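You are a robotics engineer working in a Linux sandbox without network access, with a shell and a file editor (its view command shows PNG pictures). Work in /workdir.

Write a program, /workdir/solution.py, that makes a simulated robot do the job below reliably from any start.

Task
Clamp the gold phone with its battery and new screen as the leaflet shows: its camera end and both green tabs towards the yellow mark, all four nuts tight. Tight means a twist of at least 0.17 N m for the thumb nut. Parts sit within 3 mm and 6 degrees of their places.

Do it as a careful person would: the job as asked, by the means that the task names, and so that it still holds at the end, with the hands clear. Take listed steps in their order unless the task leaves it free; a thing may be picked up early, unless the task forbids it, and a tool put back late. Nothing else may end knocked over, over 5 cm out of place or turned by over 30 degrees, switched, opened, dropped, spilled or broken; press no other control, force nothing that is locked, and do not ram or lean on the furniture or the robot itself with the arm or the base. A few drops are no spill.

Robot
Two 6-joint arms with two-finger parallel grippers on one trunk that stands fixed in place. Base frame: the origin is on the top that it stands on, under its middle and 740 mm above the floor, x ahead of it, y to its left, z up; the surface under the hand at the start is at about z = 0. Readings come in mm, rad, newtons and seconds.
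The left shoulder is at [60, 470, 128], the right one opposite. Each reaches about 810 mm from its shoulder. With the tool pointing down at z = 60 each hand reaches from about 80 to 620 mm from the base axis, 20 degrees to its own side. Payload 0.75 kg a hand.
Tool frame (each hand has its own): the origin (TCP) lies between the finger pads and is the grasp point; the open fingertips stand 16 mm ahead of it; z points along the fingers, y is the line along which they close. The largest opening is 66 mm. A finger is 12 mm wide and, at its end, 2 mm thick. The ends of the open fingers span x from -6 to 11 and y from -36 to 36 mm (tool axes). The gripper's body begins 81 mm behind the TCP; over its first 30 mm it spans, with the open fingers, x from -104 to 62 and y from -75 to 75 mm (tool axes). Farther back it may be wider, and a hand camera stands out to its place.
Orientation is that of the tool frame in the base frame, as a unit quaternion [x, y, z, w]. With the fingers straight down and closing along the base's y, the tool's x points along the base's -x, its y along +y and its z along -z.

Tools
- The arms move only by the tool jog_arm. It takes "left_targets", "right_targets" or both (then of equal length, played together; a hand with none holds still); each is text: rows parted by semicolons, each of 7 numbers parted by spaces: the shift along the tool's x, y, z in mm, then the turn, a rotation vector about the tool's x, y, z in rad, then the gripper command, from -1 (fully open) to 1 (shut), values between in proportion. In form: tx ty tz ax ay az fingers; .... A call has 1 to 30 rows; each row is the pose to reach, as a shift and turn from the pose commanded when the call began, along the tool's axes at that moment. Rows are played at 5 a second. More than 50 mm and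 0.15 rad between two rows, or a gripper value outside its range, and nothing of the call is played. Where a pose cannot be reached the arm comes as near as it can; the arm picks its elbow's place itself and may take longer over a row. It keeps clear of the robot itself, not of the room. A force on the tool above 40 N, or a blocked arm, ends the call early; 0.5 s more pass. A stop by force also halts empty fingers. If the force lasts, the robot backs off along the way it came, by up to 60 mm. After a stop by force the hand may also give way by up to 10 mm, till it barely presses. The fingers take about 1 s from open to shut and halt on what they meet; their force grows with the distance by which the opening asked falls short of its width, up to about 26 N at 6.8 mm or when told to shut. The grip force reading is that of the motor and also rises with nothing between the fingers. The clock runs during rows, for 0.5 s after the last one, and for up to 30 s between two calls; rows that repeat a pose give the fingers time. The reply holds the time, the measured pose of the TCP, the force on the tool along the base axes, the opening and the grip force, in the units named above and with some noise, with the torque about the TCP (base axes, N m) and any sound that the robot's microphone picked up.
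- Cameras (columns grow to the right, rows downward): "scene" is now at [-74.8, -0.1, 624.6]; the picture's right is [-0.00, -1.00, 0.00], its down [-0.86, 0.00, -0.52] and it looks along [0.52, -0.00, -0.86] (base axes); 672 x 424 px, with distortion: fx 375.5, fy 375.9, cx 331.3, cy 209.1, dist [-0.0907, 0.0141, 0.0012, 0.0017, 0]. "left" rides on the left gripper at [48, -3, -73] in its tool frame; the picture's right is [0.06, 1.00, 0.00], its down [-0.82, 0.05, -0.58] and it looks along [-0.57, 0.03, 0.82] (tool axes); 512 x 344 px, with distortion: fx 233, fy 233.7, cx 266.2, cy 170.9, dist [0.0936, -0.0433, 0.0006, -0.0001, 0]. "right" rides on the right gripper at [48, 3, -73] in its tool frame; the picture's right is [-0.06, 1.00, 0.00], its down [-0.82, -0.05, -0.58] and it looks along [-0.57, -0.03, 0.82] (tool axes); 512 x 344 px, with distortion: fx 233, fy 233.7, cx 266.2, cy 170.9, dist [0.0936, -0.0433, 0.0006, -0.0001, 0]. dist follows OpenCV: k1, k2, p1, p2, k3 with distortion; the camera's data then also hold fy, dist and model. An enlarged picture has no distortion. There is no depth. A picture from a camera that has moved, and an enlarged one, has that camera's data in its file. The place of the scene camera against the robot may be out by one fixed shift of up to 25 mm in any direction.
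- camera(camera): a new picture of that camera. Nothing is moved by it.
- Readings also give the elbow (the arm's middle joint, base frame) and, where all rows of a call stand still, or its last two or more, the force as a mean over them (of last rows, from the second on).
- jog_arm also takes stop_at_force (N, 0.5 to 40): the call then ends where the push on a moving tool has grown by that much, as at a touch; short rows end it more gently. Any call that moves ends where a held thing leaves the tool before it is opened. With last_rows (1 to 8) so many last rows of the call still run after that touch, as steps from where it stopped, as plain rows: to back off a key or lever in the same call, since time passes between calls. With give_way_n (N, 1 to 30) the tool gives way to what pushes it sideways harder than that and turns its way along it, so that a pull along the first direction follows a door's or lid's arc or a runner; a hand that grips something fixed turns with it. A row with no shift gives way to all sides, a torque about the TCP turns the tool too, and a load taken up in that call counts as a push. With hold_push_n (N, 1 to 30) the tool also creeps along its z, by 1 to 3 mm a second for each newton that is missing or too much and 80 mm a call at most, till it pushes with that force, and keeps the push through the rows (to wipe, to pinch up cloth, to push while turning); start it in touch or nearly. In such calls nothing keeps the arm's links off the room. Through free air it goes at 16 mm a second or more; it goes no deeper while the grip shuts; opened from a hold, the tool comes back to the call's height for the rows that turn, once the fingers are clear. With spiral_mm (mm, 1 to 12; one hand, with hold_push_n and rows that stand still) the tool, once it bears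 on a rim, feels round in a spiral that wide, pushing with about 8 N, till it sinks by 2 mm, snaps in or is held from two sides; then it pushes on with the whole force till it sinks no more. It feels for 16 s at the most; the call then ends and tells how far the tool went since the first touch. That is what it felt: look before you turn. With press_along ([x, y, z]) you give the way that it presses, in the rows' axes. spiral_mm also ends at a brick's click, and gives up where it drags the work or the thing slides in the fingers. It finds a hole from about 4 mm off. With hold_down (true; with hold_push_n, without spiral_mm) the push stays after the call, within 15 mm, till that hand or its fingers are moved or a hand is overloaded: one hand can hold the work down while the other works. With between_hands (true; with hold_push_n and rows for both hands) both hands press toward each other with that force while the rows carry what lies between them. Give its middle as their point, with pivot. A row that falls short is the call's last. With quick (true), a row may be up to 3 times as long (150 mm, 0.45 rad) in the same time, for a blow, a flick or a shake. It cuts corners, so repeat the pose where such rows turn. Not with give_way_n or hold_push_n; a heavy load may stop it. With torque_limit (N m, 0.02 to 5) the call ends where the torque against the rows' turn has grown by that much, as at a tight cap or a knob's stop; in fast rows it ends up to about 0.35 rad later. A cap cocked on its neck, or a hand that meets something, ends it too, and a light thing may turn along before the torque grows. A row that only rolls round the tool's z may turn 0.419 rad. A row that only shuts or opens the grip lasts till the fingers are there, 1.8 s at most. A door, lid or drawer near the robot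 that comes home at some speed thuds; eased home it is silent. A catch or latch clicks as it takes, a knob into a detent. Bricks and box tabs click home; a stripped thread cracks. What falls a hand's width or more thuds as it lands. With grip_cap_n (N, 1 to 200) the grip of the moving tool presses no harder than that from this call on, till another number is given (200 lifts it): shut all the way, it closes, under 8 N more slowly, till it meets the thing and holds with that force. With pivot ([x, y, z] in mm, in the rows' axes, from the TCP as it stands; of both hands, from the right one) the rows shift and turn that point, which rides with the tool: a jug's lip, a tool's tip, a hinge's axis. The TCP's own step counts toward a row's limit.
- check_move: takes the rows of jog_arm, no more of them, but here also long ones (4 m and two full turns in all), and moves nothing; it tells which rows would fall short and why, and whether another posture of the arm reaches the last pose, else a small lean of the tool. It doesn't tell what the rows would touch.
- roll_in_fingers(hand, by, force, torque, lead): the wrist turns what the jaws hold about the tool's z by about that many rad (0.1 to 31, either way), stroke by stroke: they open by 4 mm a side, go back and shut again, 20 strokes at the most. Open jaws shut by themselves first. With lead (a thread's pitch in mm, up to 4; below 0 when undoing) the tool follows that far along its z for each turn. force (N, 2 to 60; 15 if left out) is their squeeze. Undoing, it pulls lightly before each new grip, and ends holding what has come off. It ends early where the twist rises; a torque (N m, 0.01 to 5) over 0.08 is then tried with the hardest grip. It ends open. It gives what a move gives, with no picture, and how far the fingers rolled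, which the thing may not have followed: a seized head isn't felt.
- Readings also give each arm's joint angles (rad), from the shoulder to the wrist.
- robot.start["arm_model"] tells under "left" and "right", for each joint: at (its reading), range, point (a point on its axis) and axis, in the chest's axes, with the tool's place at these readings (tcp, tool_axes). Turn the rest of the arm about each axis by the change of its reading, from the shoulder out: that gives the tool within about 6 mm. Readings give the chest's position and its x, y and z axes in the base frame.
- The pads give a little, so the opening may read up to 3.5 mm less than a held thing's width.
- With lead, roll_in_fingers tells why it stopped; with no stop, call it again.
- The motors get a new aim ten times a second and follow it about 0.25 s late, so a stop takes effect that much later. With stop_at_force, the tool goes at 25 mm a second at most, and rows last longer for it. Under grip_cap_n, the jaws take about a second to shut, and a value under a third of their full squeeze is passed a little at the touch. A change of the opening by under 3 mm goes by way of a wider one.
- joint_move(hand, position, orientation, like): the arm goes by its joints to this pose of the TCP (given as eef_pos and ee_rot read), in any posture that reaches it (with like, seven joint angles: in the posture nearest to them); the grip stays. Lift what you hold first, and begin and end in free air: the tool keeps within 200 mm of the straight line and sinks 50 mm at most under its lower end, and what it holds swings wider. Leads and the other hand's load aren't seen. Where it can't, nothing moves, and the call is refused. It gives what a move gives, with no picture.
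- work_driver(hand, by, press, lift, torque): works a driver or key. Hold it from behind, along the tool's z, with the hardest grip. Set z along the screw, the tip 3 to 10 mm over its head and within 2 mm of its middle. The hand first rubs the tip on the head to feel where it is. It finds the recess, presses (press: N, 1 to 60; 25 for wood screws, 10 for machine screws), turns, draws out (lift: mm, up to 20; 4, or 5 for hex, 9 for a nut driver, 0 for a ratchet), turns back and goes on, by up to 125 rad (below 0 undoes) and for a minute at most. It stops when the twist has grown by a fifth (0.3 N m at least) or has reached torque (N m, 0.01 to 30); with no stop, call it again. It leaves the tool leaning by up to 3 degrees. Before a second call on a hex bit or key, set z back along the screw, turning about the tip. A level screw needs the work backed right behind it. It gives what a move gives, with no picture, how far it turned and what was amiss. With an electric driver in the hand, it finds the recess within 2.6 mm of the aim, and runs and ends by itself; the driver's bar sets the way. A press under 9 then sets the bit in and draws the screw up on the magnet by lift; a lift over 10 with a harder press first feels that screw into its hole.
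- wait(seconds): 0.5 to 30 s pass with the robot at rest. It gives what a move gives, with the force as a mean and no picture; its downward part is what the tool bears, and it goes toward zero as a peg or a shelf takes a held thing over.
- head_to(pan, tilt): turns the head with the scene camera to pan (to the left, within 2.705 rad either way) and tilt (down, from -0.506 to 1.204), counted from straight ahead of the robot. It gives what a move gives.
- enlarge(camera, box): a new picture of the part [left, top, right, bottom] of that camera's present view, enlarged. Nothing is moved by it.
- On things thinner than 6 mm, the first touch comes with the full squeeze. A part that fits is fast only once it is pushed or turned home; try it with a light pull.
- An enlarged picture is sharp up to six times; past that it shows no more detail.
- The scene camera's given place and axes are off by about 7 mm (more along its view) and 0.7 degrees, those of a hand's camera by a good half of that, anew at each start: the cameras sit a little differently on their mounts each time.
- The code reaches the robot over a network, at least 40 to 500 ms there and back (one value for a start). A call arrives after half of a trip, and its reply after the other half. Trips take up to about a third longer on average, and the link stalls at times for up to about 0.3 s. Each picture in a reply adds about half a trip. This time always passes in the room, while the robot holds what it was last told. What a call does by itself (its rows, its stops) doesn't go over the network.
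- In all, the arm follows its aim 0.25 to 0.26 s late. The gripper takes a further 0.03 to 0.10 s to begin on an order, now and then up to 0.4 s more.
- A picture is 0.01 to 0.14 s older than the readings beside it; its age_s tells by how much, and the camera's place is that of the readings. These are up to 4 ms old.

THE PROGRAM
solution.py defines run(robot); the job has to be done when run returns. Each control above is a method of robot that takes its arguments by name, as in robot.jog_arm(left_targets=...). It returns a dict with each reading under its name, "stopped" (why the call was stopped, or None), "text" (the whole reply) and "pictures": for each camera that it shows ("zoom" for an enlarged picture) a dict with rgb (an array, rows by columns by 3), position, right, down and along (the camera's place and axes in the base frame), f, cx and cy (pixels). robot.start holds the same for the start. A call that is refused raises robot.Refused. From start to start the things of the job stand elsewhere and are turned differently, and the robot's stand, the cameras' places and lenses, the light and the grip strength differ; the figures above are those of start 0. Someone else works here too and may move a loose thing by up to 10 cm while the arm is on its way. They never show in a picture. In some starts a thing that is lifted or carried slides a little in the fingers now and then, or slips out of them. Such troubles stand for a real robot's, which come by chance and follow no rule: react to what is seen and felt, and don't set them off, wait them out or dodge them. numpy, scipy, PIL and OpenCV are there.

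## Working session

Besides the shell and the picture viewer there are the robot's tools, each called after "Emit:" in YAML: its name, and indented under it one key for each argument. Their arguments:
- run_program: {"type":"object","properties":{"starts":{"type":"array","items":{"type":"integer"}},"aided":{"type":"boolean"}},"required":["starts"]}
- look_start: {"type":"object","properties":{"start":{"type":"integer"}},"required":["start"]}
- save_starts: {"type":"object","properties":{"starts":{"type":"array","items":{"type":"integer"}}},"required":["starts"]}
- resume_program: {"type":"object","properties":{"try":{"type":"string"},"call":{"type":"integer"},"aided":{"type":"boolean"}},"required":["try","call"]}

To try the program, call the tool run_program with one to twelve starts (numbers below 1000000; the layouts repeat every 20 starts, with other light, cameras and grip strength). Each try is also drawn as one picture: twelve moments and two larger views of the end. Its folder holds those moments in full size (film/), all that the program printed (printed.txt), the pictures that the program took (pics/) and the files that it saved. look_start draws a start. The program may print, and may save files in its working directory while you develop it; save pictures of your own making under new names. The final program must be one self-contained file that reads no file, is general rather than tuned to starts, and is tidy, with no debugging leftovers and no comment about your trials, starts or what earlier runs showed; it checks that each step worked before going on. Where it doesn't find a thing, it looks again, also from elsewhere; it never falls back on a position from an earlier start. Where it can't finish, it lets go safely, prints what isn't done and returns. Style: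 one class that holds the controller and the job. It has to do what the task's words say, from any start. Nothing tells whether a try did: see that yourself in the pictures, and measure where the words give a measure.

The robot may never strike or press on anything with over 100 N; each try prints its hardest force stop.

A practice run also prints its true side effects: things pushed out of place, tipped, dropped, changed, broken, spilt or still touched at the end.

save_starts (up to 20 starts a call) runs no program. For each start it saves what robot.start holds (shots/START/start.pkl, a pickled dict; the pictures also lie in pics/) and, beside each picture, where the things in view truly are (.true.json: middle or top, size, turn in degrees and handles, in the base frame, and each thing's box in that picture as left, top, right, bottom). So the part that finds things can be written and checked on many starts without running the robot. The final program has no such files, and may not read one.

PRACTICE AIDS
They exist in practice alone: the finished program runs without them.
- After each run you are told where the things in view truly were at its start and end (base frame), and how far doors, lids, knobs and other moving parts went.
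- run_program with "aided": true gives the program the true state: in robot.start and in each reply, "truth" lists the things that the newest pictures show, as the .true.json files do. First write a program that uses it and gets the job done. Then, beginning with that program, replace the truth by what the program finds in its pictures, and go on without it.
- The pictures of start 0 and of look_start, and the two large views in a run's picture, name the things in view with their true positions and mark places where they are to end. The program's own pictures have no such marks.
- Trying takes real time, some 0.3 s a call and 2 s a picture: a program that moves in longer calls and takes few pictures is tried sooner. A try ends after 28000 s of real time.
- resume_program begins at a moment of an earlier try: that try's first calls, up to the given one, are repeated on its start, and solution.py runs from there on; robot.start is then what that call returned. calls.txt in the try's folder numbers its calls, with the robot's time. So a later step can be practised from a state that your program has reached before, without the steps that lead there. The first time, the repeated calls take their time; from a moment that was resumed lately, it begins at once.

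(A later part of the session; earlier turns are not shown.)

```bash
cd /workdir && cat dev.py mont.py tmp/parts.py exp_head.py solution.py
```

```text
import sys, json, glob, pickle
from PIL import Image
exec(open('/workdir/src/a_core.py').read())
np.set_printoptions(precision=2,suppress=True,linewidth=200)
def loadpic(f):
    p=json.load(open(f[:-4]+'.json')); p['rgb']=np.array(Image.open(f).convert('RGB')); return p
def load(f):
    p=loadpic(f); return make_view(p,stated_pose(p))
def draw(v,items,s=1,reach=2,crop=None):
    im=cv2.resize(v.rgb.clip(0,255).astype(np.uint8),None,fx=s,fy=s,interpolation=cv2.INTER_CUBIC)
    for shape,T in items:
        E=visible_edges(v,shape,T)
        if len(E)==0: continue
        tg,n,w=match_edges(v,E,T,reach); px=project(v,apply(T,E[:,:3])); r=((tg-px)*n).sum(1)
        for p,ri,wi in zip(px,r,w): cv2.circle(im,tuple(int(round(x)) for x in (p+.5)*s-.5),1 if s>1 else 0,(0,255,0) if abs(ri)<1 and wi>.3 else (255,0,0),-1)
    return im
def grid(ims,cols,out='tmp/a.png'):
    h=max(i.shape[0] for i in ims); w=max(i.shape[1] for i in ims); rows=(len(ims)+cols-1)//cols
    m=np.zeros((h*rows,w*cols,3),np.uint8)
    for k,i in enumerate(ims): m[k//cols*h:k//cols*h+i.shape[0],k%cols*w:k%cols*w+i.shape[1]]=i
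    Image.fromarray(m).save(out)
def geofit(maker,G,data,keys,reaches=(5,4,3,2.5,2,2)):
    from scipy.spatial import cKDTree
    G=dict(G)
    for reach in reaches:
        sh=maker(**G); shp=[maker(**dict(G,**{k:G[k]+1e-3})) for k in keys]
        A=np.eye(len(keys))*1.0; B=np.zeros(len(keys))
        for d in data:
            v=d[0]; T=d[1]=fit_shape(v,sh,d[1],(reach,reach),d[2]).pose
            E=visible_edges(v,sh,T); tg,n,w=match_edges(v,E,T,reach); px=project(v,apply(T,E[:,:3])); r=((tg-px)*n).sum(1); W=w/(1+(r/(.4*reach))**2)**2
            Jg=[]
            for s in shp:
                E2=visible_edges(v,s,T); dd,i=cKDTree(E2[:,:6]).query(E[:,:6])
                Jg.append(np.where(dd<.01,((project(v,apply(T,E2[i,:3]))-px)*n).sum(1)*1e3,0))
            Jg=np.array(Jg).T
            J=np.stack([((project(v,apply(T@u,E[:,:3]))-px)*n).sum(1)*1e3 for u in NUDGES],1)
            Jg=Jg-J@np.linalg.solve((J.T*W)@J+np.diag(1/np.square(d[2])),(J.T*W)@Jg)
            A+=(Jg.T*W)@Jg; B+=(Jg.T*W)@r
        for k,dx in zip(keys,np.linalg.solve(A,B)): G[k]+=dx
    print({k:round(float(G[k]),2) for k in keys})
    return G
import sys, numpy as np
from PIL import Image, ImageDraw
def mont(fs, out, cols=2, scale=1.0, label=True):
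    ims=[Image.open(f).convert('RGB') for f in fs]
    w=max(i.width for i in ims); h=max(i.height for i in ims)
    w=int(w*scale); h=int(h*scale)
    rows=(len(ims)+cols-1)//cols
    m=Image.new('RGB',(w*cols,h*rows))
    for k,(i,f) in enumerate(zip(ims,fs)):
        i=i.resize((int(i.width*scale),int(i.height*scale)),Image.LANCZOS)
        if label: ImageDraw.Draw(i).text((3,3),f.split('/')[-1][:-4],fill=(255,255,0))
        m.paste(i,((k%cols)*w,(k//cols)*h))
    m.save(out)
if __name__=='__main__':
    mont(sys.argv[3:],'tmp/a.png',int(sys.argv[1]),float(sys.argv[2]))
exec(open('dev.py').read())
P='runs/008_start3/pics/'; S='runs/007_start3/pics/'
def stop(a=12.5,t=10,c=2,cz=24.5,H=28,hr=3):
    L=lambda t:np.array([(-a,-a),(a,-a),(a,t-a),(t-a,t-a),(t-a,a),(-a,a)])
    E=rim(L(t-c),H,1,1.5)+rim(L(t),0,-1,1.5)+uprights(L(t),0,cz,1.5)
    E+=line((a,t-a,cz),(t-a,t-a,cz),(0,1,0),(0,.85,.5),1.5)+line((t-a,a,cz),(t-a,t-a,cz),(1,0,0),(.85,0,.5),1.5)
    for h in((6.1,-7.5),(-7.5,6.1)): E+=rim(circle(hr,h,10),0,-1,9,-1,True)
    leg=np.vstack([prism(rectangle(a,t/2,0,(0,t/2-a)),0,cz),prism(rectangle(a,(t-c)/2,0,(0,(t-c)/2-a)),0,H)])
    return make_shape(E,[leg,leg[:,[1,0,2]]])
def flat(a=29,b=62,r=5,H=8,bev=.3,**k):
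    o=rectangle(a,b,r); E=rim(o,H-bev,1,3)+rim(o,bev,-1,3); lumps=[prism(o,0,H)]; tubes=[]
    if 'wa' in k: E+=rim(rectangle(k['wa'],k['wb'],0,(0,k['wy'])),k['wz'],1,3,-1,True)
    if 'pa' in k: E+=rim(rectangle(k['pa'],k['pb'],0,(0,k['py'])),H,1,3,0,True)
    if 'kr' in k: E+=rim(circle(k['kr']),k['kz'],1,9)+rim(circle(k['kr']),H,1,9,-1,True); lumps.append(post(k['kr'],H,k['kz'])); tubes=[(0,0,k['kr'],H,k['kz'])]
    if 'hy' in k:
        for s in(1,-1): E+=rim(circle(k['hr'],(0,s*k['hy']),12),H,1,9,0,True)
    return make_shape(E,lumps,tubes)
def nut(R=12,H=14,z=4,hub=7,hr=3.3):
    return make_shape(rim(circle(R,count=36),H,1,9)+rim(circle(R,count=36),z,-1,9)+rim(circle(hub),0,-1,9)+rim(circle(hr,count=16),H,1,9,0,True),[post(R,z,H),post(hub,0,z)],[(0,0,R,z,H)])
def ring(R=9,H=10,hr=4):
    return make_shape(rim(circle(R,count=36),H-.3,1,9)+rim(circle(R,count=36),.3,-1,9)+rim(circle(hr,count=16),H,1,9,0,True),[post(R,0,H)],[(0,0,R,0,H)])
ims=[]
def go(maker,G,keys,items,rots=None):
    data=[]
    for f,px,z,rs in items:
        v=load(f); sh=maker(**G); c=ray_hit(v,np.array(px,float),z)
        hy=[pose(c,R)@pose(-sh.middle) for R in rs]
        sl=(10,10,10,.2,.2,.2)
        b=max((fit_shape(v,sh,T,(16,10,7,5,3),sl) for T in search_shape(v,sh,hy,24,4,8)),key=lambda f:f.score); data.append([v,b.pose,sl])
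    G=geofit(maker,G,data,keys)
    for d in data: ims.append(draw(d[0],[(maker(**G),d[1])],2)[::2,::2] if 0 else cv2.resize(draw(d[0],[(maker(**G),d[1])],2),(512,344),interpolation=cv2.INTER_AREA))
yaw=[rot_z(a*DEG) for a in range(0,360,10)]; near=[rot_z(a*DEG) for a in (-5,0,5)]; ly=[R@rot_x(np.pi/2) for R in yaw]+[R@rot_y(-np.pi/2) for R in yaw]
go(stop,dict(t=10,c=2,cz=24.5,H=28,hr=3),['t','c','cz','H','hr'],[(P+'053_zoom.png',(240,225),22,yaw),(P+'049_zoom.png',(240,205),13,ly),(S+'009_zoom.png',(307,174),0,ly)])
go(flat,dict(a=29,r=4,H=8,wa=23,wb=37,wy=-9,wz=7,pa=26,pb=13,py=47),['a','r','wa','wb','wy','wz','pa','pb','py'],[(P+'019_zoom.png',(245,160),20,near),('runs/004_start5/pics/008_zoom.png',(340,197),20,near)])
go(flat,dict(a=29,r=6,H=3,wa=26.5,wb=48,wy=0,wz=3),['a','r','wa','wb','wy'],[(P+'033_zoom.png',(245,160),18,near)])
go(flat,dict(a=22,b=36,r=2,H=5),['a','r'],[(P+'029_zoom.png',(245,160),18,near)])
go(flat,dict(a=29,r=6,H=8,kr=8,kz=28),['a','r','H','kr','kz'],[(P+'038_zoom.png',(250,150),19,yaw),(S+'010_zoom.png',(357,180),19,yaw)])
go(flat,dict(a=10,b=63,r=0,H=10,hy=52,hr=4),['a','hy','hr'],[(P+'067_zoom.png',(268,200),13,yaw)])
go(nut,dict(H=14,z=4,hub=7,hr=3.3),['H','z','hub','hr'],[(P+'072_zoom.png',(293,165),15,near),(P+'063_zoom.png',(360,95),12,ly)])
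go(ring,dict(H=10,hr=4),['H','hr'],[(S+'011_zoom.png',(386,297),5,near)])
grid(ims,3)
import numpy as np, pickle, time
from scipy.spatial.transform import Rotation as Rot
np.set_printoptions(precision=2,suppress=True,linewidth=200)
DOWN=np.diag([-1.,1,-1])
def down(yaw=0,pitch=0):
    return Rot.from_euler('z',yaw,degrees=True).as_matrix()@Rot.from_euler('y',pitch,degrees=True).as_matrix()@DOWN
class B:
    def __init__(s,robot):
        s.r=robot; s.last=robot.start; s.log=[]
        s.cmd={h:s.pose(h) for h in('left','right')}
        s.g={'left':-1,'right':-1}
    def pose(s,h):
        return np.array(s.last[h+'_eef_pos'],float),Rot.from_quat(s.last[h+'_ee_rot']).as_matrix()
    def call(s,name,**k):
        t=time.time()
        r=getattr(s.r,name)(**k)
        if 'time_s' in r and 'left_eef_pos' in r: s.last=r
        s.log.append((name,k,{a:b for a,b in r.items() if a!='pictures'},{a:{c:d for c,d in b.items() if c!='rgb'} for a,b in r.get('pictures',{}).items()},time.time()-t,dict(s.cmd)))
        return r
    def move(s,h,p,R,g=None,step=30,hold=0,**k):
        p0,R0=s.cmd[h]
        if g is not None: s.g[h]=g
        d=R0.T@(np.array(p,float)-p0); w=Rot.from_matrix(R0.T@R).as_rotvec()
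        n=int(max(1,np.ceil(np.linalg.norm(d)/step),np.ceil(np.linalg.norm(w)/0.14)))
        rows=[np.r_[d*i/n,w*i/n,s.g[h]] for i in list(range(1,n+1))+[n]*hold]
        s.cmd[h]=(np.array(p,float),R)
        return s.call('jog_arm',**{h+'_targets':';'.join(' '.join('%.4f'%v for v in r) for r in rows)},**k)
    def err(s,h):
        p,R=s.pose(h); p0,R0=s.cmd[h]
        return p-p0, np.degrees(Rot.from_matrix(R@R0.T).as_rotvec())
    def save(s): pickle.dump(s.log,open('log.pkl','wb'))
def ry(a): c,s=np.cos(a),np.sin(a); return np.array([[c,0,s],[0,1,0],[-s,0,c]])
def rz(a): c,s=np.cos(a),np.sin(a); return np.array([[c,-s,0],[s,c,0],[0,0,1]])
SG={'left':-1,'right':1}
SH={'left':np.array([60,470,128.]),'right':np.array([60,-470,128.])}
UP=np.array([59.55,0,300.]); FORE=300.; HAND=199.8
def fk(h,q):
    s=SG[h]; R=rz(s*q[0])@ry(q[1]); p=SH[h]+R@UP; R=R@ry(q[2]); p=p+R[:,2]*FORE
    R=R@rz(s*q[3])@ry(q[4])@rz(s*q[5]); return p+R[:,2]*HAND,R
def ik(h,p,R):
    s=SG[h]; w=np.array(p,float)-R[:,2]*HAND-SH[h]; a=np.arctan2(w[1],w[0]); r=np.hypot(w[0],w[1]); d=np.hypot(r,w[2])
    L=np.linalg.norm(UP); b=np.arctan2(UP[0],UP[2])
    c=(d*d-L*L-FORE**2)/(2*L*FORE)
    if c>1: return None
    e=np.arccos(c); q1=np.arctan2(r,w[2])-np.arctan2(FORE*np.sin(e),L+FORE*np.cos(e))-b; q2=e+b
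    M=(rz(a)@ry(q1+q2)).T@R
    return np.array([s*a,q1,q2,s*np.arctan2(M[1,2],M[0,2]),np.arccos(M[2,2]),s*np.arctan2(M[2,1],-M[2,0])])
def jq(r,h): return np.array(r[h+'_joint angles'])[[0,1,3,4,5,6]]
def rows_q(b,h,qs,g=None,**k):
    p0,R0=b.cmd[h]; rows=[]
    if g is not None: b.g[h]=g
    for q in qs:
        p,R=fk(h,q); rows.append(np.r_[R0.T@(p-p0),Rot.from_matrix(R0.T@R).as_rotvec(),b.g[h]])
    b.cmd[h]=(p,R)
    return b.call('jog_arm',**{h+'_targets':';'.join(' '.join('%.5f'%v for v in r) for r in rows)},**k)
def jmove(b,h,p,R):
    b.cmd[h]=(np.array(p,float),R); q=ik(h,p,R)
    return b.call('joint_move',hand=h,position=[float(v) for v in p],orientation=[float(v) for v in Rot.from_matrix(R).as_quat()],like=[float(v) for v in np.insert(q,2,0)])
def box_at(p, P, w=112):
    d=np.array(P,float)-p['position']; H,W=p['rgb'].shape[:2]
    u=p['cx']+p['f']*(d@p['right'])/(d@p['along']); v=p['cy']+p['f']*(d@p['down'])/(d@p['along'])
    h=w*H/W; u=np.clip(u,w/2+1,W-w/2-1); v=np.clip(v,h/2+1,H-h/2-1)
    return [int(u-w/2),int(v-h/2),int(u+w/2),int(v+h/2)]
import numpy as np, pickle, time
from scipy.spatial.transform import Rotation as Rot
np.set_printoptions(precision=2,suppress=True,linewidth=200)
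DOWN=np.diag([-1.,1,-1])
def down(yaw=0,pitch=0):
    return Rot.from_euler('z',yaw,degrees=True).as_matrix()@Rot.from_euler('y',pitch,degrees=True).as_matrix()@DOWN
class B:
    def __init__(s,robot):
        s.r=robot; s.last=robot.start; s.log=[]
        s.cmd={h:s.pose(h) for h in('left','right')}
        s.g={'left':-1,'right':-1}
    def pose(s,h):
        return np.array(s.last[h+'_eef_pos'],float),Rot.from_quat(s.last[h+'_ee_rot']).as_matrix()
    def call(s,name,**k):
        t=time.time()
        r=getattr(s.r,name)(**k)
        if 'time_s' in r and 'left_eef_pos' in r: s.last=r
        s.log.append((name,k,{a:b for a,b in r.items() if a!='pictures'},{a:{c:d for c,d in b.items() if c!='rgb'} for a,b in r.get('pictures',{}).items()},time.time()-t,dict(s.cmd)))
        return r
    def move(s,h,p,R,g=None,step=30,hold=0,**k):
        p0,R0=s.cmd[h]
        if g is not None: s.g[h]=g
        d=R0.T@(np.array(p,float)-p0); w=Rot.from_matrix(R0.T@R).as_rotvec()
        n=int(max(1,np.ceil(np.linalg.norm(d)/step),np.ceil(np.linalg.norm(w)/0.14)))
        rows=[np.r_[d*i/n,w*i/n,s.g[h]] for i in list(range(1,n+1))+[n]*hold]
        s.cmd[h]=(np.array(p,float),R)
        return s.call('jog_arm',**{h+'_targets':';'.join(' '.join('%.4f'%v for v in r) for r in rows)},**k)
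    def err(s,h):
        p,R=s.pose(h); p0,R0=s.cmd[h]
        return p-p0, np.degrees(Rot.from_matrix(R@R0.T).as_rotvec())
    def save(s): pickle.dump(s.log,open('log.pkl','wb'))
def ry(a): c,s=np.cos(a),np.sin(a); return np.array([[c,0,s],[0,1,0],[-s,0,c]])
def rz(a): c,s=np.cos(a),np.sin(a); return np.array([[c,-s,0],[s,c,0],[0,0,1]])
SG={'left':-1,'right':1}
SH={'left':np.array([60,470,128.]),'right':np.array([60,-470,128.])}
UP=np.array([59.55,0,300.]); FORE=300.; HAND=199.8
def fk(h,q):
    s=SG[h]; R=rz(s*q[0])@ry(q[1]); p=SH[h]+R@UP; R=R@ry(q[2]); p=p+R[:,2]*FORE
    R=R@rz(s*q[3])@ry(q[4])@rz(s*q[5]); return p+R[:,2]*HAND,R
def ik(h,p,R):
    s=SG[h]; w=np.array(p,float)-R[:,2]*HAND-SH[h]; a=np.arctan2(w[1],w[0]); r=np.hypot(w[0],w[1]); d=np.hypot(r,w[2])
    L=np.linalg.norm(UP); b=np.arctan2(UP[0],UP[2])
    c=(d*d-L*L-FORE**2)/(2*L*FORE)
    if c>1: return None
    e=np.arccos(c); q1=np.arctan2(r,w[2])-np.arctan2(FORE*np.sin(e),L+FORE*np.cos(e))-b; q2=e+b
    M=(rz(a)@ry(q1+q2)).T@R
    return np.array([s*a,q1,q2,s*np.arctan2(M[1,2],M[0,2]),np.arccos(M[2,2]),s*np.arctan2(M[2,1],-M[2,0])])
def jq(r,h): return np.array(r[h+'_joint angles'])[[0,1,3,4,5,6]]
def rows_q(b,h,qs,g=None,**k):
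    p0,R0=b.cmd[h]; rows=[]
    if g is not None: b.g[h]=g
    for q in qs:
        p,R=fk(h,q); rows.append(np.r_[R0.T@(p-p0),Rot.from_matrix(R0.T@R).as_rotvec(),b.g[h]])
    b.cmd[h]=(p,R)
    return b.call('jog_arm',**{h+'_targets':';'.join(' '.join('%.5f'%v for v in r) for r in rows)},**k)
def jmove(b,h,p,R):
    b.cmd[h]=(np.array(p,float),R); q=ik(h,p,R)
    return b.call('joint_move',hand=h,position=[float(v) for v in p],orientation=[float(v) for v in Rot.from_matrix(R).as_quat()],like=[float(v) for v in np.insert(q,2,0)])
def box_at(p, P, w=112):
    d=np.array(P,float)-p['position']; H,W=p['rgb'].shape[:2]
    u=p['cx']+p['f']*(d@p['right'])/(d@p['along']); v=p['cy']+p['f']*(d@p['down'])/(d@p['along'])
    h=w*H/W; u=np.clip(u,w/2+1,W-w/2-1); v=np.clip(v,h/2+1,H-h/2-1)
    return [int(u-w/2),int(v-h/2),int(u+w/2),int(v+h/2)]
def run(robot):
    b=B(robot)
    b.call('head_to',pan=0.0,tilt=0.95)
    jmove(b,'right',[330,-480,260],down(0))
    h='left'
    P=np.array([200,40,260.]); d=P-[-69,0,631]; d/=np.linalg.norm(d)
    z=np.array([0,-1.,0]); z-=d*(d@z); z/=np.linalg.norm(z)
    for x in (-d,np.cross(z,d)):
        R=np.c_[x,np.cross(z,x),z]
        print(ik(h,P,R)); jmove(b,h,P,R); b.move(h,P,R,g=0.0,hold=3)
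        p=b.call('camera',camera='scene')['pictures']['scene']
        b.call('enlarge',camera='scene',box=box_at(p,P-z*20,112))
        b.call('enlarge',camera='scene',box=box_at(p,P-z*90,330))
    b.move(h,P,R,g=-1,hold=3)
    def look(h,X,yaw,pitch,dist=125,w=130):
        R=down(yaw,pitch); pp=np.array(X)-R@(np.array([48,0,-73])+dist*np.array([-0.26,0,0.966]))
        print(pp,ik(h,pp,R)); jmove(b,h,pp+[0,0,60],R); b.move(h,pp,R,hold=1)
        p=b.call('camera',camera=h)['pictures'][h]
        b.call('enlarge',camera=h,box=box_at(p,X,w))
    look(h,[227,206,24],0,0,170,250); look(h,[227,206,24],90,0,170,250); look(h,[322,206,24],0,0,150,220); look(h,[417,206,24],0,0,170,250);look(h,[489,348,24],0,0,190,250)
    jmove(b,h,[330,480,260],down(0))
    h='right'
    look(h,[395,-414,13],-90,30,150); look(h,[395,-414,13],0,0,150); look(h,[449,-338,22],0,0,150); look(h,[252,-395,12],0,0,150); look(h,[252,-395,12],90,0,150); look(h,[349,-176,13],20,0,170,250); look(h,[210,-32,15],0,30,150)
    b.save()
```

```bash
cd /workdir && cat tmp/cal2.py tmp/geo.py tmp/cal.py vis0.py; ls runs/007_start0/pics runs/008_start3/pics | head -100; cat runs/008_start3/calls.txt | head -30
```

```text
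import sys; sys.path.insert(0,'.')
from vis0 import *
exec(open('exp_head.py').read())
from scipy.optimize import least_squares
G,D=pickle.load(open('tmp/geo.pkl','rb'))
L=pickle.load(open('runs/006_start5/log.pkl','rb'))
sh=clamp(G)
obs={'left':[],'right':[]}
for f,h,M in D:
    if h=='s': continue
    v=load(f)
    i=min((i for i,l in enumerate(L) if h in l[3]),key=lambda i:np.linalg.norm(L[i][3][h]['position']-v.T[:3,3]))
    r=L[i-1][2]; Tt=pose(r[h+'_eef_pos'],Rot.from_quat(r[h+'_ee_rot']).as_matrix())
    qc=ik(h,*L[i-1][5][h]); qp=ik(h,*L[i-2][5][h])
    ft=fit(v,sh,M,(2,),[m for ff,hh,_,m,_ in pickle.load(open('tmp/pnp.pkl','rb')) if hh==h][0],sig=(100,)*3+(1,)*3)
    obs[h].append(NS(Tt=Tt,Tc=v.T,M=ft.M,A=ft.A,qc=qc,qp=qp,jq=jq(r,h)))
def grav(h,q):
    s=SG[h]; R1=rz(s*q[0])@ry(q[1]); e=SH[h]+R1@UP; R2=R1@ry(q[2]); w=e+R2[:,2]*FORE; R3=R2@rz(s*q[3]); R4=R3@ry(q[4]); R5=R4@rz(s*q[5])
    ms=[(0.8,SH[h]+R1@UP*0.7,1),(0.8,e+R2[:,2]*130,2),(0.9,w+R5@[-10,0,90],5)]
    ax=[(SH[h],np.array([0,0,s])),(SH[h],R1[:,1]),(e,R1[:,1]),(w,R2[:,2]*s),(w,R3[:,1]),(w,R4[:,2]*s)]
    return np.array([sum(a@np.cross(p-o,[0,0,-9.81e-3*m]) for m,p,k in ms if k>=j) for j,(o,a) in enumerate(ax)])
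for h in obs:
    O=obs[h]; X=np.array([inv(o.Tt)@o.Tc for o in O]); X0=pose(X[:,:3,3].mean(0),Rot.from_matrix(X[:,:3,:3]).mean().as_matrix())
    print(h,'mount',X0[:3,3],X[:,:3,3].std(0),Rot.from_matrix(X0[:3,:3]).as_rotvec().tolist())
    for o in O:
        T=o.Tc@inv(X0); o.q=ik(h,T[:3,3],T[:3,:3]); o.tau=grav(h,o.q)
    for name,use in(('off',()),('off+comp',('c',)),('off+comp+dir',('c','d'))):
        def res(x,raw=False):
            out=[]
            for o in O:
                dq=x[:6].copy()
                if 'c' in use: dq+=x[6:12]*o.tau
                if 'd' in use: dq+=x[12:18]*np.sign(o.qc-o.qp)
                if 's' in use: dq+=x[18:24]*np.tanh(o.tau/0.05)
                Tc=pose(*fk(h,o.q+dq))@twist(x[24:30])@X0
                E=inv(o.M)@inv(Tc)@pose([372+x[30],53+x[31],18+x[32]],rz(x[33])); e=np.r_[E[:3,3],Rot.from_matrix(E[:3,:3]).as_rotvec()]
                out.append(e if raw else e/[.4,.4,.4,.004,.004,.004])
            if raw: return np.array(out)
            return np.r_[np.ravel(out),x[:6]/.05,x[6:12]/.03,x[12:24]/.02,x[24:27]/4,x[27:30]/.008,x[30:33]/[5,5,1],x[33]/.002]
        x=least_squares(res,np.zeros(34),x_scale='jac').x; e=res(x,True)
        print(name,'rms',e[:,:3].std(0),np.degrees(e[:,3:].std(0)),'\n   off',x[:6]*1e3,'comp',x[6:12]*1e3,'dir',x[12:18]*1e3,'sign',x[18:24]*1e3,'\n   mount',x[24:27],np.degrees(x[27:30]),'clamp',x[30:33])
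    print('tau',np.array([o.tau for o in O]).mean(0),np.array([o.tau for o in O]).std(0))
import sys; sys.path.insert(0,'.')
from vis0 import *
import pickle
from scipy.spatial import cKDTree
from PIL import Image
np.set_printoptions(precision=2,suppress=True,linewidth=200)
G=dict(G0,p1y=54.5,p2y=68.5,p1x=35.5,p2x=21.5,my=89,zt=-1,a=75,b=100)
D=[[load(f),M,mask,f,h] for f,h,M,mask,g in pickle.load(open('tmp/pnp.pkl','rb')) if g>0.5]
for f in('runs/006_start5/pics/004_zoom.png','runs/006_start5/pics/003_zoom.png','runs/003_start5/pics/008_zoom.png'):
    v=load(f); D.append([v,fit(v,clamp(G),inv(v.T)@pose([383,58,18]),(20,12,8,4,3,2),sig=(30,30,30,.01,.01,.01)).M,None,f,'s'])
keys=[k for k in G if k not in('b',)]
for it in range(5):
    sh=clamp(G); shp=[clamp(dict(G,**{k:G[k]+1e-3})) for k in keys]
    A=np.eye(len(keys))*0.1; B=np.zeros(len(keys))
    for d in D:
        v=d[0]; f=fit(v,sh,d[1],(3,2.5) if it<3 else (2,),d[2],sig=(100,)*3+(1,)*3); d[1]=f.M; eye=inv(f.M)[:3,3]
        Jg=[]
        for s in shp:
            E2=samples(s,eye); dd,i=cKDTree(E2[:,:6]).query(f.E[:,:6])
            Jg.append(np.where(dd<.01,((proj(v,ap(f.M,E2[i,:3]))-proj(v,ap(f.M,f.E[:,:3])))*f.nrm).sum(1)*1e3,0))
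        Jg=np.array(Jg).T; Jg[abs(Jg)>30]=0
        J=np.stack([((proj(v,ap(f.M@twist(e*1e-4),f.E[:,:3]))-proj(v,ap(f.M,f.E[:,:3])))*f.nrm).sum(1)*1e4 for e in np.eye(6)],1)
        W=f.W; Jg=Jg-J@np.linalg.solve((J.T*W)@J,(J.T*W)@Jg)
        A+=(Jg.T*W)@Jg; B+=(Jg.T*W)@f.r
    x=np.linalg.solve(A,B)
    for k,dx in zip(keys,x): G[k]+=dx
print({k:round(float(v),2) for k,v in G.items()})
pickle.dump((G,[(d[3],d[4],d[1]) for d in D]),open('tmp/geo.pkl','wb'))
sh=clamp(G)
Image.fromarray(np.hstack([draw(d[0],fit(d[0],sh,d[1],(2,),d[2]),2)[:600] for d in (D[1],D[22])])).save('tmp/a.png')
import sys; sys.path.insert(0,'.')
from vis0 import *
exec(open('exp_head.py').read())
from scipy.optimize import least_squares
G,D=pickle.load(open('tmp/geo.pkl','rb'))
L=pickle.load(open('runs/006_start5/log.pkl','rb'))
sh=clamp(G)
obs={'left':[],'right':[]}
for f,h,M in D:
    if h=='s': continue
    v=load(f)
    i=min((i for i,l in enumerate(L) if h in l[3]),key=lambda i:np.linalg.norm(L[i][3][h]['position']-v.T[:3,3]))
    r=L[i-1][2]; Tt=pose(r[h+'_eef_pos'],Rot.from_quat(r[h+'_ee_rot']).as_matrix())
    qc=ik(h,*L[i-1][5][h]); qp=ik(h,*L[i-2][5][h])
    ft=fit(v,sh,M,(2,),[m for ff,hh,_,m,_ in pickle.load(open('tmp/pnp.pkl','rb')) if hh==h][0],sig=(100,)*3+(1,)*3)
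    obs[h].append(NS(Tt=Tt,Tc=v.T,M=ft.M,A=ft.A,qc=qc,qp=qp,jq=jq(r,h)))
def grav(h,q):
    s=SG[h]; R1=rz(s*q[0])@ry(q[1]); e=SH[h]+R1@UP; R2=R1@ry(q[2]); w=e+R2[:,2]*FORE; R3=R2@rz(s*q[3]); R4=R3@ry(q[4]); R5=R4@rz(s*q[5])
    ms=[(0.8,SH[h]+R1@UP*0.7,1),(0.8,e+R2[:,2]*130,2),(0.9,w+R5@[-10,0,90],5)]
    ax=[(SH[h],np.array([0,0,s])),(SH[h],R1[:,1]),(e,R1[:,1]),(w,R2[:,2]*s),(w,R3[:,1]),(w,R4[:,2]*s)]
    return np.array([sum(a@np.cross(p-o,[0,0,-9.81e-3*m]) for m,p,k in ms if k>=j) for j,(o,a) in enumerate(ax)])
for h in obs:
    O=obs[h]; X=np.array([inv(o.Tt)@o.Tc for o in O]); X0=pose(X[:,:3,3].mean(0),Rot.from_matrix(X[:,:3,:3]).mean().as_matrix())
    print(h,'mount',X0[:3,3],X[:,:3,3].std(0),Rot.from_matrix(X0[:3,:3]).as_rotvec().tolist())
    for o in O:
        T=o.Tc@inv(X0); o.q=ik(h,o.Tt[:3,3],T[:3,:3]); o.tau=grav(h,o.q)
    for name,use in(('off',()),('off+comp',('c',)),('off+comp+dir',('c','d')),('off+comp+sign',('c','s')),('off+comp+dir+sign',('c','d','s'))):
        def res(x,raw=False):
            out=[]
            for o in O:
                dq=x[:6].copy()
                if 'c' in use: dq+=x[6:12]*o.tau
                if 'd' in use: dq+=x[12:18]*np.sign(o.qc-o.qp)
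                if 's' in use: dq+=x[18:24]*np.tanh(o.tau/0.05)
                Tc=pose(*fk(h,o.q+dq))@twist(x[24:30])@X0
                E=inv(o.M)@inv(Tc)@pose([372+x[30],53+x[31],18+x[32]],rz(x[33])); e=np.r_[E[:3,3],Rot.from_matrix(E[:3,:3]).as_rotvec()]
                out.append(e if raw else e/[.4,.4,.4,.004,.004,.004])
            if raw: return np.array(out)
            return np.r_[np.ravel(out),x[:6]/.05,x[6:12]/.03,x[12:24]/.02,x[24:27]/4,x[27:30]/.008,x[30:33]/[5,5,1],x[33]/.002]
        x=least_squares(res,np.zeros(34),x_scale='jac').x; e=res(x,True)
        print(name,'rms',e[:,:3].std(0),np.degrees(e[:,3:].std(0)),'\n   off',x[:6]*1e3,'comp',x[6:12]*1e3,'dir',x[12:18]*1e3,'sign',x[18:24]*1e3,'\n   mount',x[24:27],np.degrees(x[27:30]),'clamp',x[30:33])
    print('tau',np.array([o.tau for o in O]).mean(0),np.array([o.tau for o in O]).std(0))
import cv2, numpy as np
from types import SimpleNamespace as NS
from scipy.spatial.transform import Rotation as Rot
def pose(p=(0,0,0),R=np.eye(3)):
    T=np.eye(4); T[:3,:3]=R; T[:3,3]=p; return T
def inv(T): return pose(-T[:3,:3].T@T[:3,3],T[:3,:3].T)
def ap(T,X): return np.asarray(X,float)@T[:3,:3].T+T[:3,3]
def twist(x): return pose(x[:3],Rot.from_rotvec(x[3:]).as_matrix())
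def view(pic):
    R=Rot.from_matrix(np.array([pic['right'],pic['down'],pic['along']],float).T).as_matrix()
    return NS(rgb=pic['rgb'],img=cv2.GaussianBlur(pic['rgb'].astype(np.float32),(0,0),0.7),T=pose(pic['position'],R),f=np.array([pic['f'],pic.get('fy',pic['f'])]),c=np.array([pic['cx'],pic['cy']]),dist=np.array(pic.get('dist',np.zeros(5)),float))
def proj(v,X):
    z=np.maximum(X[...,2:],1.0); xy=X[...,:2]/z
    x,y=xy[...,0],xy[...,1]; r=np.minimum(x*x+y*y,2.2); k1,k2,p1,p2=v.dist[:4]
    g=1+k1*r+k2*r*r
    return np.stack([x*g+2*p1*x*y+p2*(r+2*x*x),y*g+p1*(r+2*y*y)+2*p2*x*y],-1)*v.f+v.c
def rrect(a,b,r,n=4,c=(0,0)):
    return np.array([(c[0]+sx*(a-r)+r*np.cos(t),c[1]+sy*(b-r)+r*np.sin(t)) for k,(sx,sy) in enumerate(((1,1),(-1,1),(-1,-1),(1,-1))) for t in ((k+np.linspace(0,1,n+1))*np.pi/2 if r else [0])])
def circ(r,c=(0,0),n=20):
    t=np.arange(n)*2*np.pi/n; return np.c_[c[0]+r*np.cos(t),c[1]+r*np.sin(t)]
def rim(poly,z,up,step,pol=0):
    E=[]
    for a,b in zip(poly,np.roll(poly,-1,0)):
        L=np.linalg.norm(b-a); t=(b-a)/L; n=max(1,int(round(L/step)))
        for i in range(n): E.append([*(a+(b-a)*(i+.5)/n),z,*t,0,0,0,up,t[1],-t[0],0,pol])
    return E
def hull(poly,z0,z1):
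    t=np.roll(poly,-1,0)-poly; n=np.c_[t[:,1],-t[:,0]]/np.linalg.norm(t,axis=1)[:,None]
    return np.vstack([np.c_[n,np.zeros(len(n)),(n*poly).sum(1)],[0,0,1,z1],[0,0,-1,-z0]])
def hidden(X,eye,solids,grow=-0.4):
    h=np.zeros(len(X),bool); D=eye-X
    for S in solids:
        a=X@S[:,:3].T-S[:,3]-grow; b=D@S[:,:3].T
        with np.errstate(all='ignore'): t=-a/b
        lo=np.where(b<0,t,0).max(1); hi=np.where(b>0,t,1).min(1)
        h|=(np.maximum(lo,0)<np.minimum(hi,1))&~((b==0)&(a>0)).any(1)
    return h
def samples(shape,eye):
    E=shape.edges; V=eye-E[:,:3]; V/=np.linalg.norm(V,axis=1)[:,None]
    f1=(V*E[:,6:9]).sum(1); f2=(V*E[:,9:12]).sum(1)
    E=E[(np.maximum(f1,f2)>0.1)]
    out=[E]
    for x,y,r,z0,z1,pol in shape.tubes:
        d=eye[:2]-(x,y); L=np.hypot(*d)
        if L<2*r: continue
        for s in(1,-1):
            a=np.arctan2(d[1],d[0])+s*np.arccos(r/L); n=np.array([np.cos(a),np.sin(a)])
            out.append([[x+r*n[0],y+r*n[1],z,0,0,1,*n,0,*n,0,pol] for z in np.arange(z0+1.5,z1-1,2.5)])
    E=np.vstack(out)
    return E[~hidden(E[:,:3],eye,shape.solids)]
def grab(img,uv):
    return cv2.remap(img,uv[...,0].astype(np.float32),uv[...,1].astype(np.float32),cv2.INTER_LINEAR,borderMode=cv2.BORDER_REPLICATE)
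def measure(v,M,E,reach,mask=None):
    X=ap(M,E[:,:3]); uv=proj(v,X); t=proj(v,ap(M,E[:,:3]+0.3*E[:,3:6]))-uv
    t/=np.linalg.norm(t,axis=1)[:,None]+1e-9; n=np.c_[t[:,1],-t[:,0]]
    o=proj(v,ap(M,E[:,:3]+0.3*(E[:,9:12]+0.0*E[:,6:9])))-uv
    n*=np.where((o*n).sum(1)<0,-1,1)[:,None]
    H,W=v.rgb.shape[:2]
    ok=(X[:,2]>20)&(uv[:,0]>3)&(uv[:,0]<W-4)&(uv[:,1]>3)&(uv[:,1]<H-4)
    if mask is not None: ok&=grab(mask,uv[None])[0]==0
    E,X,uv,t,n=E[ok],X[ok],uv[ok],t[ok],n[ok]
    s=np.arange(-reach-1.5,reach+1.6,0.5)
    pr=sum(grab(v.img,uv[:,None]+s[None,:,None]*n[:,None]+k*t[:,None]) for k in(-1,0,1))/3
    pr=np.sqrt(pr+8)
    d=pr[:,2:]-pr[:,:-2]; s=s[1:-1]
    g=np.linalg.norm(d,axis=2); pol=E[:,12:13]
    g=np.where(pol*d.sum(2)>0,0,g)
    pk=(g[:,1:-1]>=g[:,2:])&(g[:,1:-1]>g[:,:-2])
    sc=np.where(pk,np.minimum(g[:,1:-1],1.5)*np.exp(-0.5*(s[1:-1]/reach)**2*1.5),0)
    i=sc.argmax(1)+1; k=np.arange(len(i)); a,b,c=g[k,i-1],g[k,i],g[k,i+1]
    off=s[i]+0.25*(a-c)/np.minimum(a-2*b+c,-1e-6)
    w=np.clip((b-0.15)/0.5,0,1)*(sc.max(1)>0)
    return E,uv,n,off,w
def fit(v,shape,M,reaches=(6,4,2.5,2,1.5),mask=None,sig=(10,10,10,.1,.1,.1)):
    M0=M
    for reach in reaches:
        E,uv,n,off,w=measure(v,M,samples(shape,inv(M)[:3,3]),reach,mask)
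        tgt=uv+off[:,None]*n
        for it in range(4):
            u=proj(v,ap(M,E[:,:3])); r=((tgt-u)*n).sum(1)
            J=np.stack([((proj(v,ap(M@twist(e*1e-3),E[:,:3]))-u)*n).sum(1)*1e3 for e in np.eye(6)],1)
            W=w/(1+(r/(reach*0.3))**2)**2
            D=inv(M)@M0; x0=np.r_[D[:3,3],Rot.from_matrix(D[:3,:3]).as_rotvec()]; P=np.diag(1/np.square(sig))
            A=(J.T*W)@J+P; x=np.linalg.solve(A,(J.T*W)@r+P@x0); M=M@twist(x)
    return NS(M=M,A=A,n=len(E),good=float((w*(abs(r)<0.8)).sum()/max(len(E),1)),rms=float(np.sqrt((W*r*r).sum()/W.sum())),E=E,uv=u,r=r,w=w,nrm=n,tgt=tgt,W=W)
def draw(v,f,s=2,extra=None):
    im=cv2.resize(v.rgb,None,fx=s,fy=s,interpolation=cv2.INTER_CUBIC)
    for p,r,w in zip(f.uv,f.r,f.w): cv2.circle(im,tuple(int(round(x)) for x in (p+.5)*s-.5),1,(0,255,0) if abs(r)<.8 and w>.3 else (255,0,0),-1)
    return im
def clamp(g):
    E=[];tubes=[];S=[]
    pl=rrect(g['a'],g['b'],g['r']); E+=rim(pl,g['zt'],1,4,-1)+rim(pl,-10,-1,4,-1); S.append(hull(pl,-10,g['zt']))
    E+=rim(rrect(g['ma'],g['mb'],0,c=(0,g['my'])),0.2,1,2,1)
    for sx in(1,-1):
        for sy in(1,-1):
            c=(sx*g['sx'],sy*g['sy'])
            E+=rim(circ(g['cr'],c,14),g['cz'],1,9,0)+rim(circ(g['tr'],c,8),g['sz'],1,9,0)
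            tubes+=[(*c,g['sr'],g['cz'],g['sz']-1,0),(*c,g['cr'],0,g['cz'],0)]
            S+=[hull(circ(g['cr'],c,10),0,g['cz']),hull(circ(g['sr'],c,8),0,g['sz']-1)]
            for c in((sx*g['p1x'],sy*g['p1y']),(sx*g['p2x'],sy*g['p2y'])):
                E+=rim(circ(g['pr'],c,8),g['pz'],1,9,1)
    return NS(edges=np.array(E),tubes=tubes,solids=S)
G0=dict(a=75,b=100,r=8,zt=-0.5,ma=14.5,mb=6,my=91,sx=53,sy=30,cr=7,cz=32,sr=3,tr=2.2,sz=62,p1x=36,p1y=55.5,p2x=22,p2y=69.5,pr=1.5,pz=12)
def load(f):
    import json; from PIL import Image
    p=json.load(open(f[:-4]+'.json')); p['rgb']=np.array(Image.open(f).convert('RGB')); return view(p)
def search(v,shape,M,cands,blur,mask=None,top=1):
    E=samples(shape,inv(M)[:3,3]); E=E[::max(1,len(E)//200)]
    im=cv2.GaussianBlur(np.sqrt(v.img+8),(0,0),blur)
    gx=cv2.Sobel(im,-1,1,0)*(blur/8); gy=cv2.Sobel(im,-1,0,1)*(blur/8)
    if mask is not None: gx[mask>0]=0; gy[mask>0]=0
    gx[[0,-1]]=0; gy[[0,-1]]=0; gx[:,[0,-1]]=0; gy[:,[0,-1]]=0
    C=np.array(cands)
    P=lambda X: proj(v,np.einsum('kij,nj->kni',C[:,:3,:3],X)+C[:,None,:3,3])
    uv=P(E[:,:3]); t=P(E[:,:3]+0.3*E[:,3:6])-uv; o=P(E[:,:3]+0.3*E[:,9:12])-uv
    n=np.stack([t[...,1],-t[...,0]],-1); n/=np.linalg.norm(n,axis=-1)[...,None]+1e-9; n*=np.where((n*o).sum(-1)<0,-1,1)[...,None]
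    d=grab(gx,uv)*n[...,:1]+grab(gy,uv)*n[...,1:]
    g=np.linalg.norm(d,axis=-1); g=np.where(E[:,12]*d.sum(-1)>0,0,g)
    s=np.tanh(g/1.2).mean(1)
    return [cands[i] for i in np.argsort(-s)[:top]]
runs/007_start0/pics:
000_left.json
000_left.png
000_right.json
000_right.png
000_scene.json
000_scene.png
003_scene.json
003_scene.png
004_zoom.json
004_zoom.png
005_zoom.json
005_zoom.png
006_zoom.json
006_zoom.png
007_zoom.json
007_zoom.png
008_zoom.json
008_zoom.png
009_zoom.json
009_zoom.png

runs/008_start3/pics:
000_left.json
000_left.png
000_right.json
000_right.png
000_scene.json
000_scene.png
006_scene.json
006_scene.png
007_zoom.json
007_zoom.png
008_zoom.json
008_zoom.png
011_scene.json
011_scene.png
012_zoom.json
012_zoom.png
013_zoom.json
013_zoom.png
018_left.json
018_left.png
019_zoom.json
019_zoom.png
023_left.json
023_left.png
024_zoom.json
024_zoom.png
027_left.json
027_left.png
029_zoom.json
029_zoom.png
032_left.json
032_left.png
033_zoom.json
033_zoom.png
037_left.json
037_left.png
038_zoom.json
038_zoom.png
043_right.json
043_right.png
044_zoom.json
044_zoom.png
048_right.json
048_right.png
049_zoom.json
049_zoom.png
052_right.json
052_right.png
053_zoom.json
053_zoom.png
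057_right.json
057_right.png
058_zoom.json
058_zoom.png
062_right.json
062_right.png
063_zoom.json
063_zoom.png
066_right.json
066_right.png
067_zoom.json
067_zoom.png
071_right.json
071_right.png
072_zoom.json
072_zoom.png
1 1.2 s head_to
2 3.7 s joint_move
3 7.3 s joint_move
4 9.3 s jog_arm
5 9.6 s camera
6 10.0 s enlarge
7 10.5 s enlarge
8 12.8 s joint_move
9 14.4 s jog_arm
10 14.8 s camera
11 15.2 s enlarge
12 15.8 s enlarge
13 17.9 s jog_arm
14 21.5 s joint_move
15 23.0 s jog_arm
16 23.3 s camera
17 23.8 s enlarge
18 26.1 s joint_move
19 27.6 s jog_arm
20 27.9 s camera
21 28.3 s enlarge
22 30.9 s joint_move
23 32.3 s jog_arm
24 32.7 s camera
25 33.2 s enlarge
26 34.9 s joint_move
27 36.3 s jog_arm
28 36.6 s camera
29 37.1 s enlarge
30 38.7 s joint_move
```

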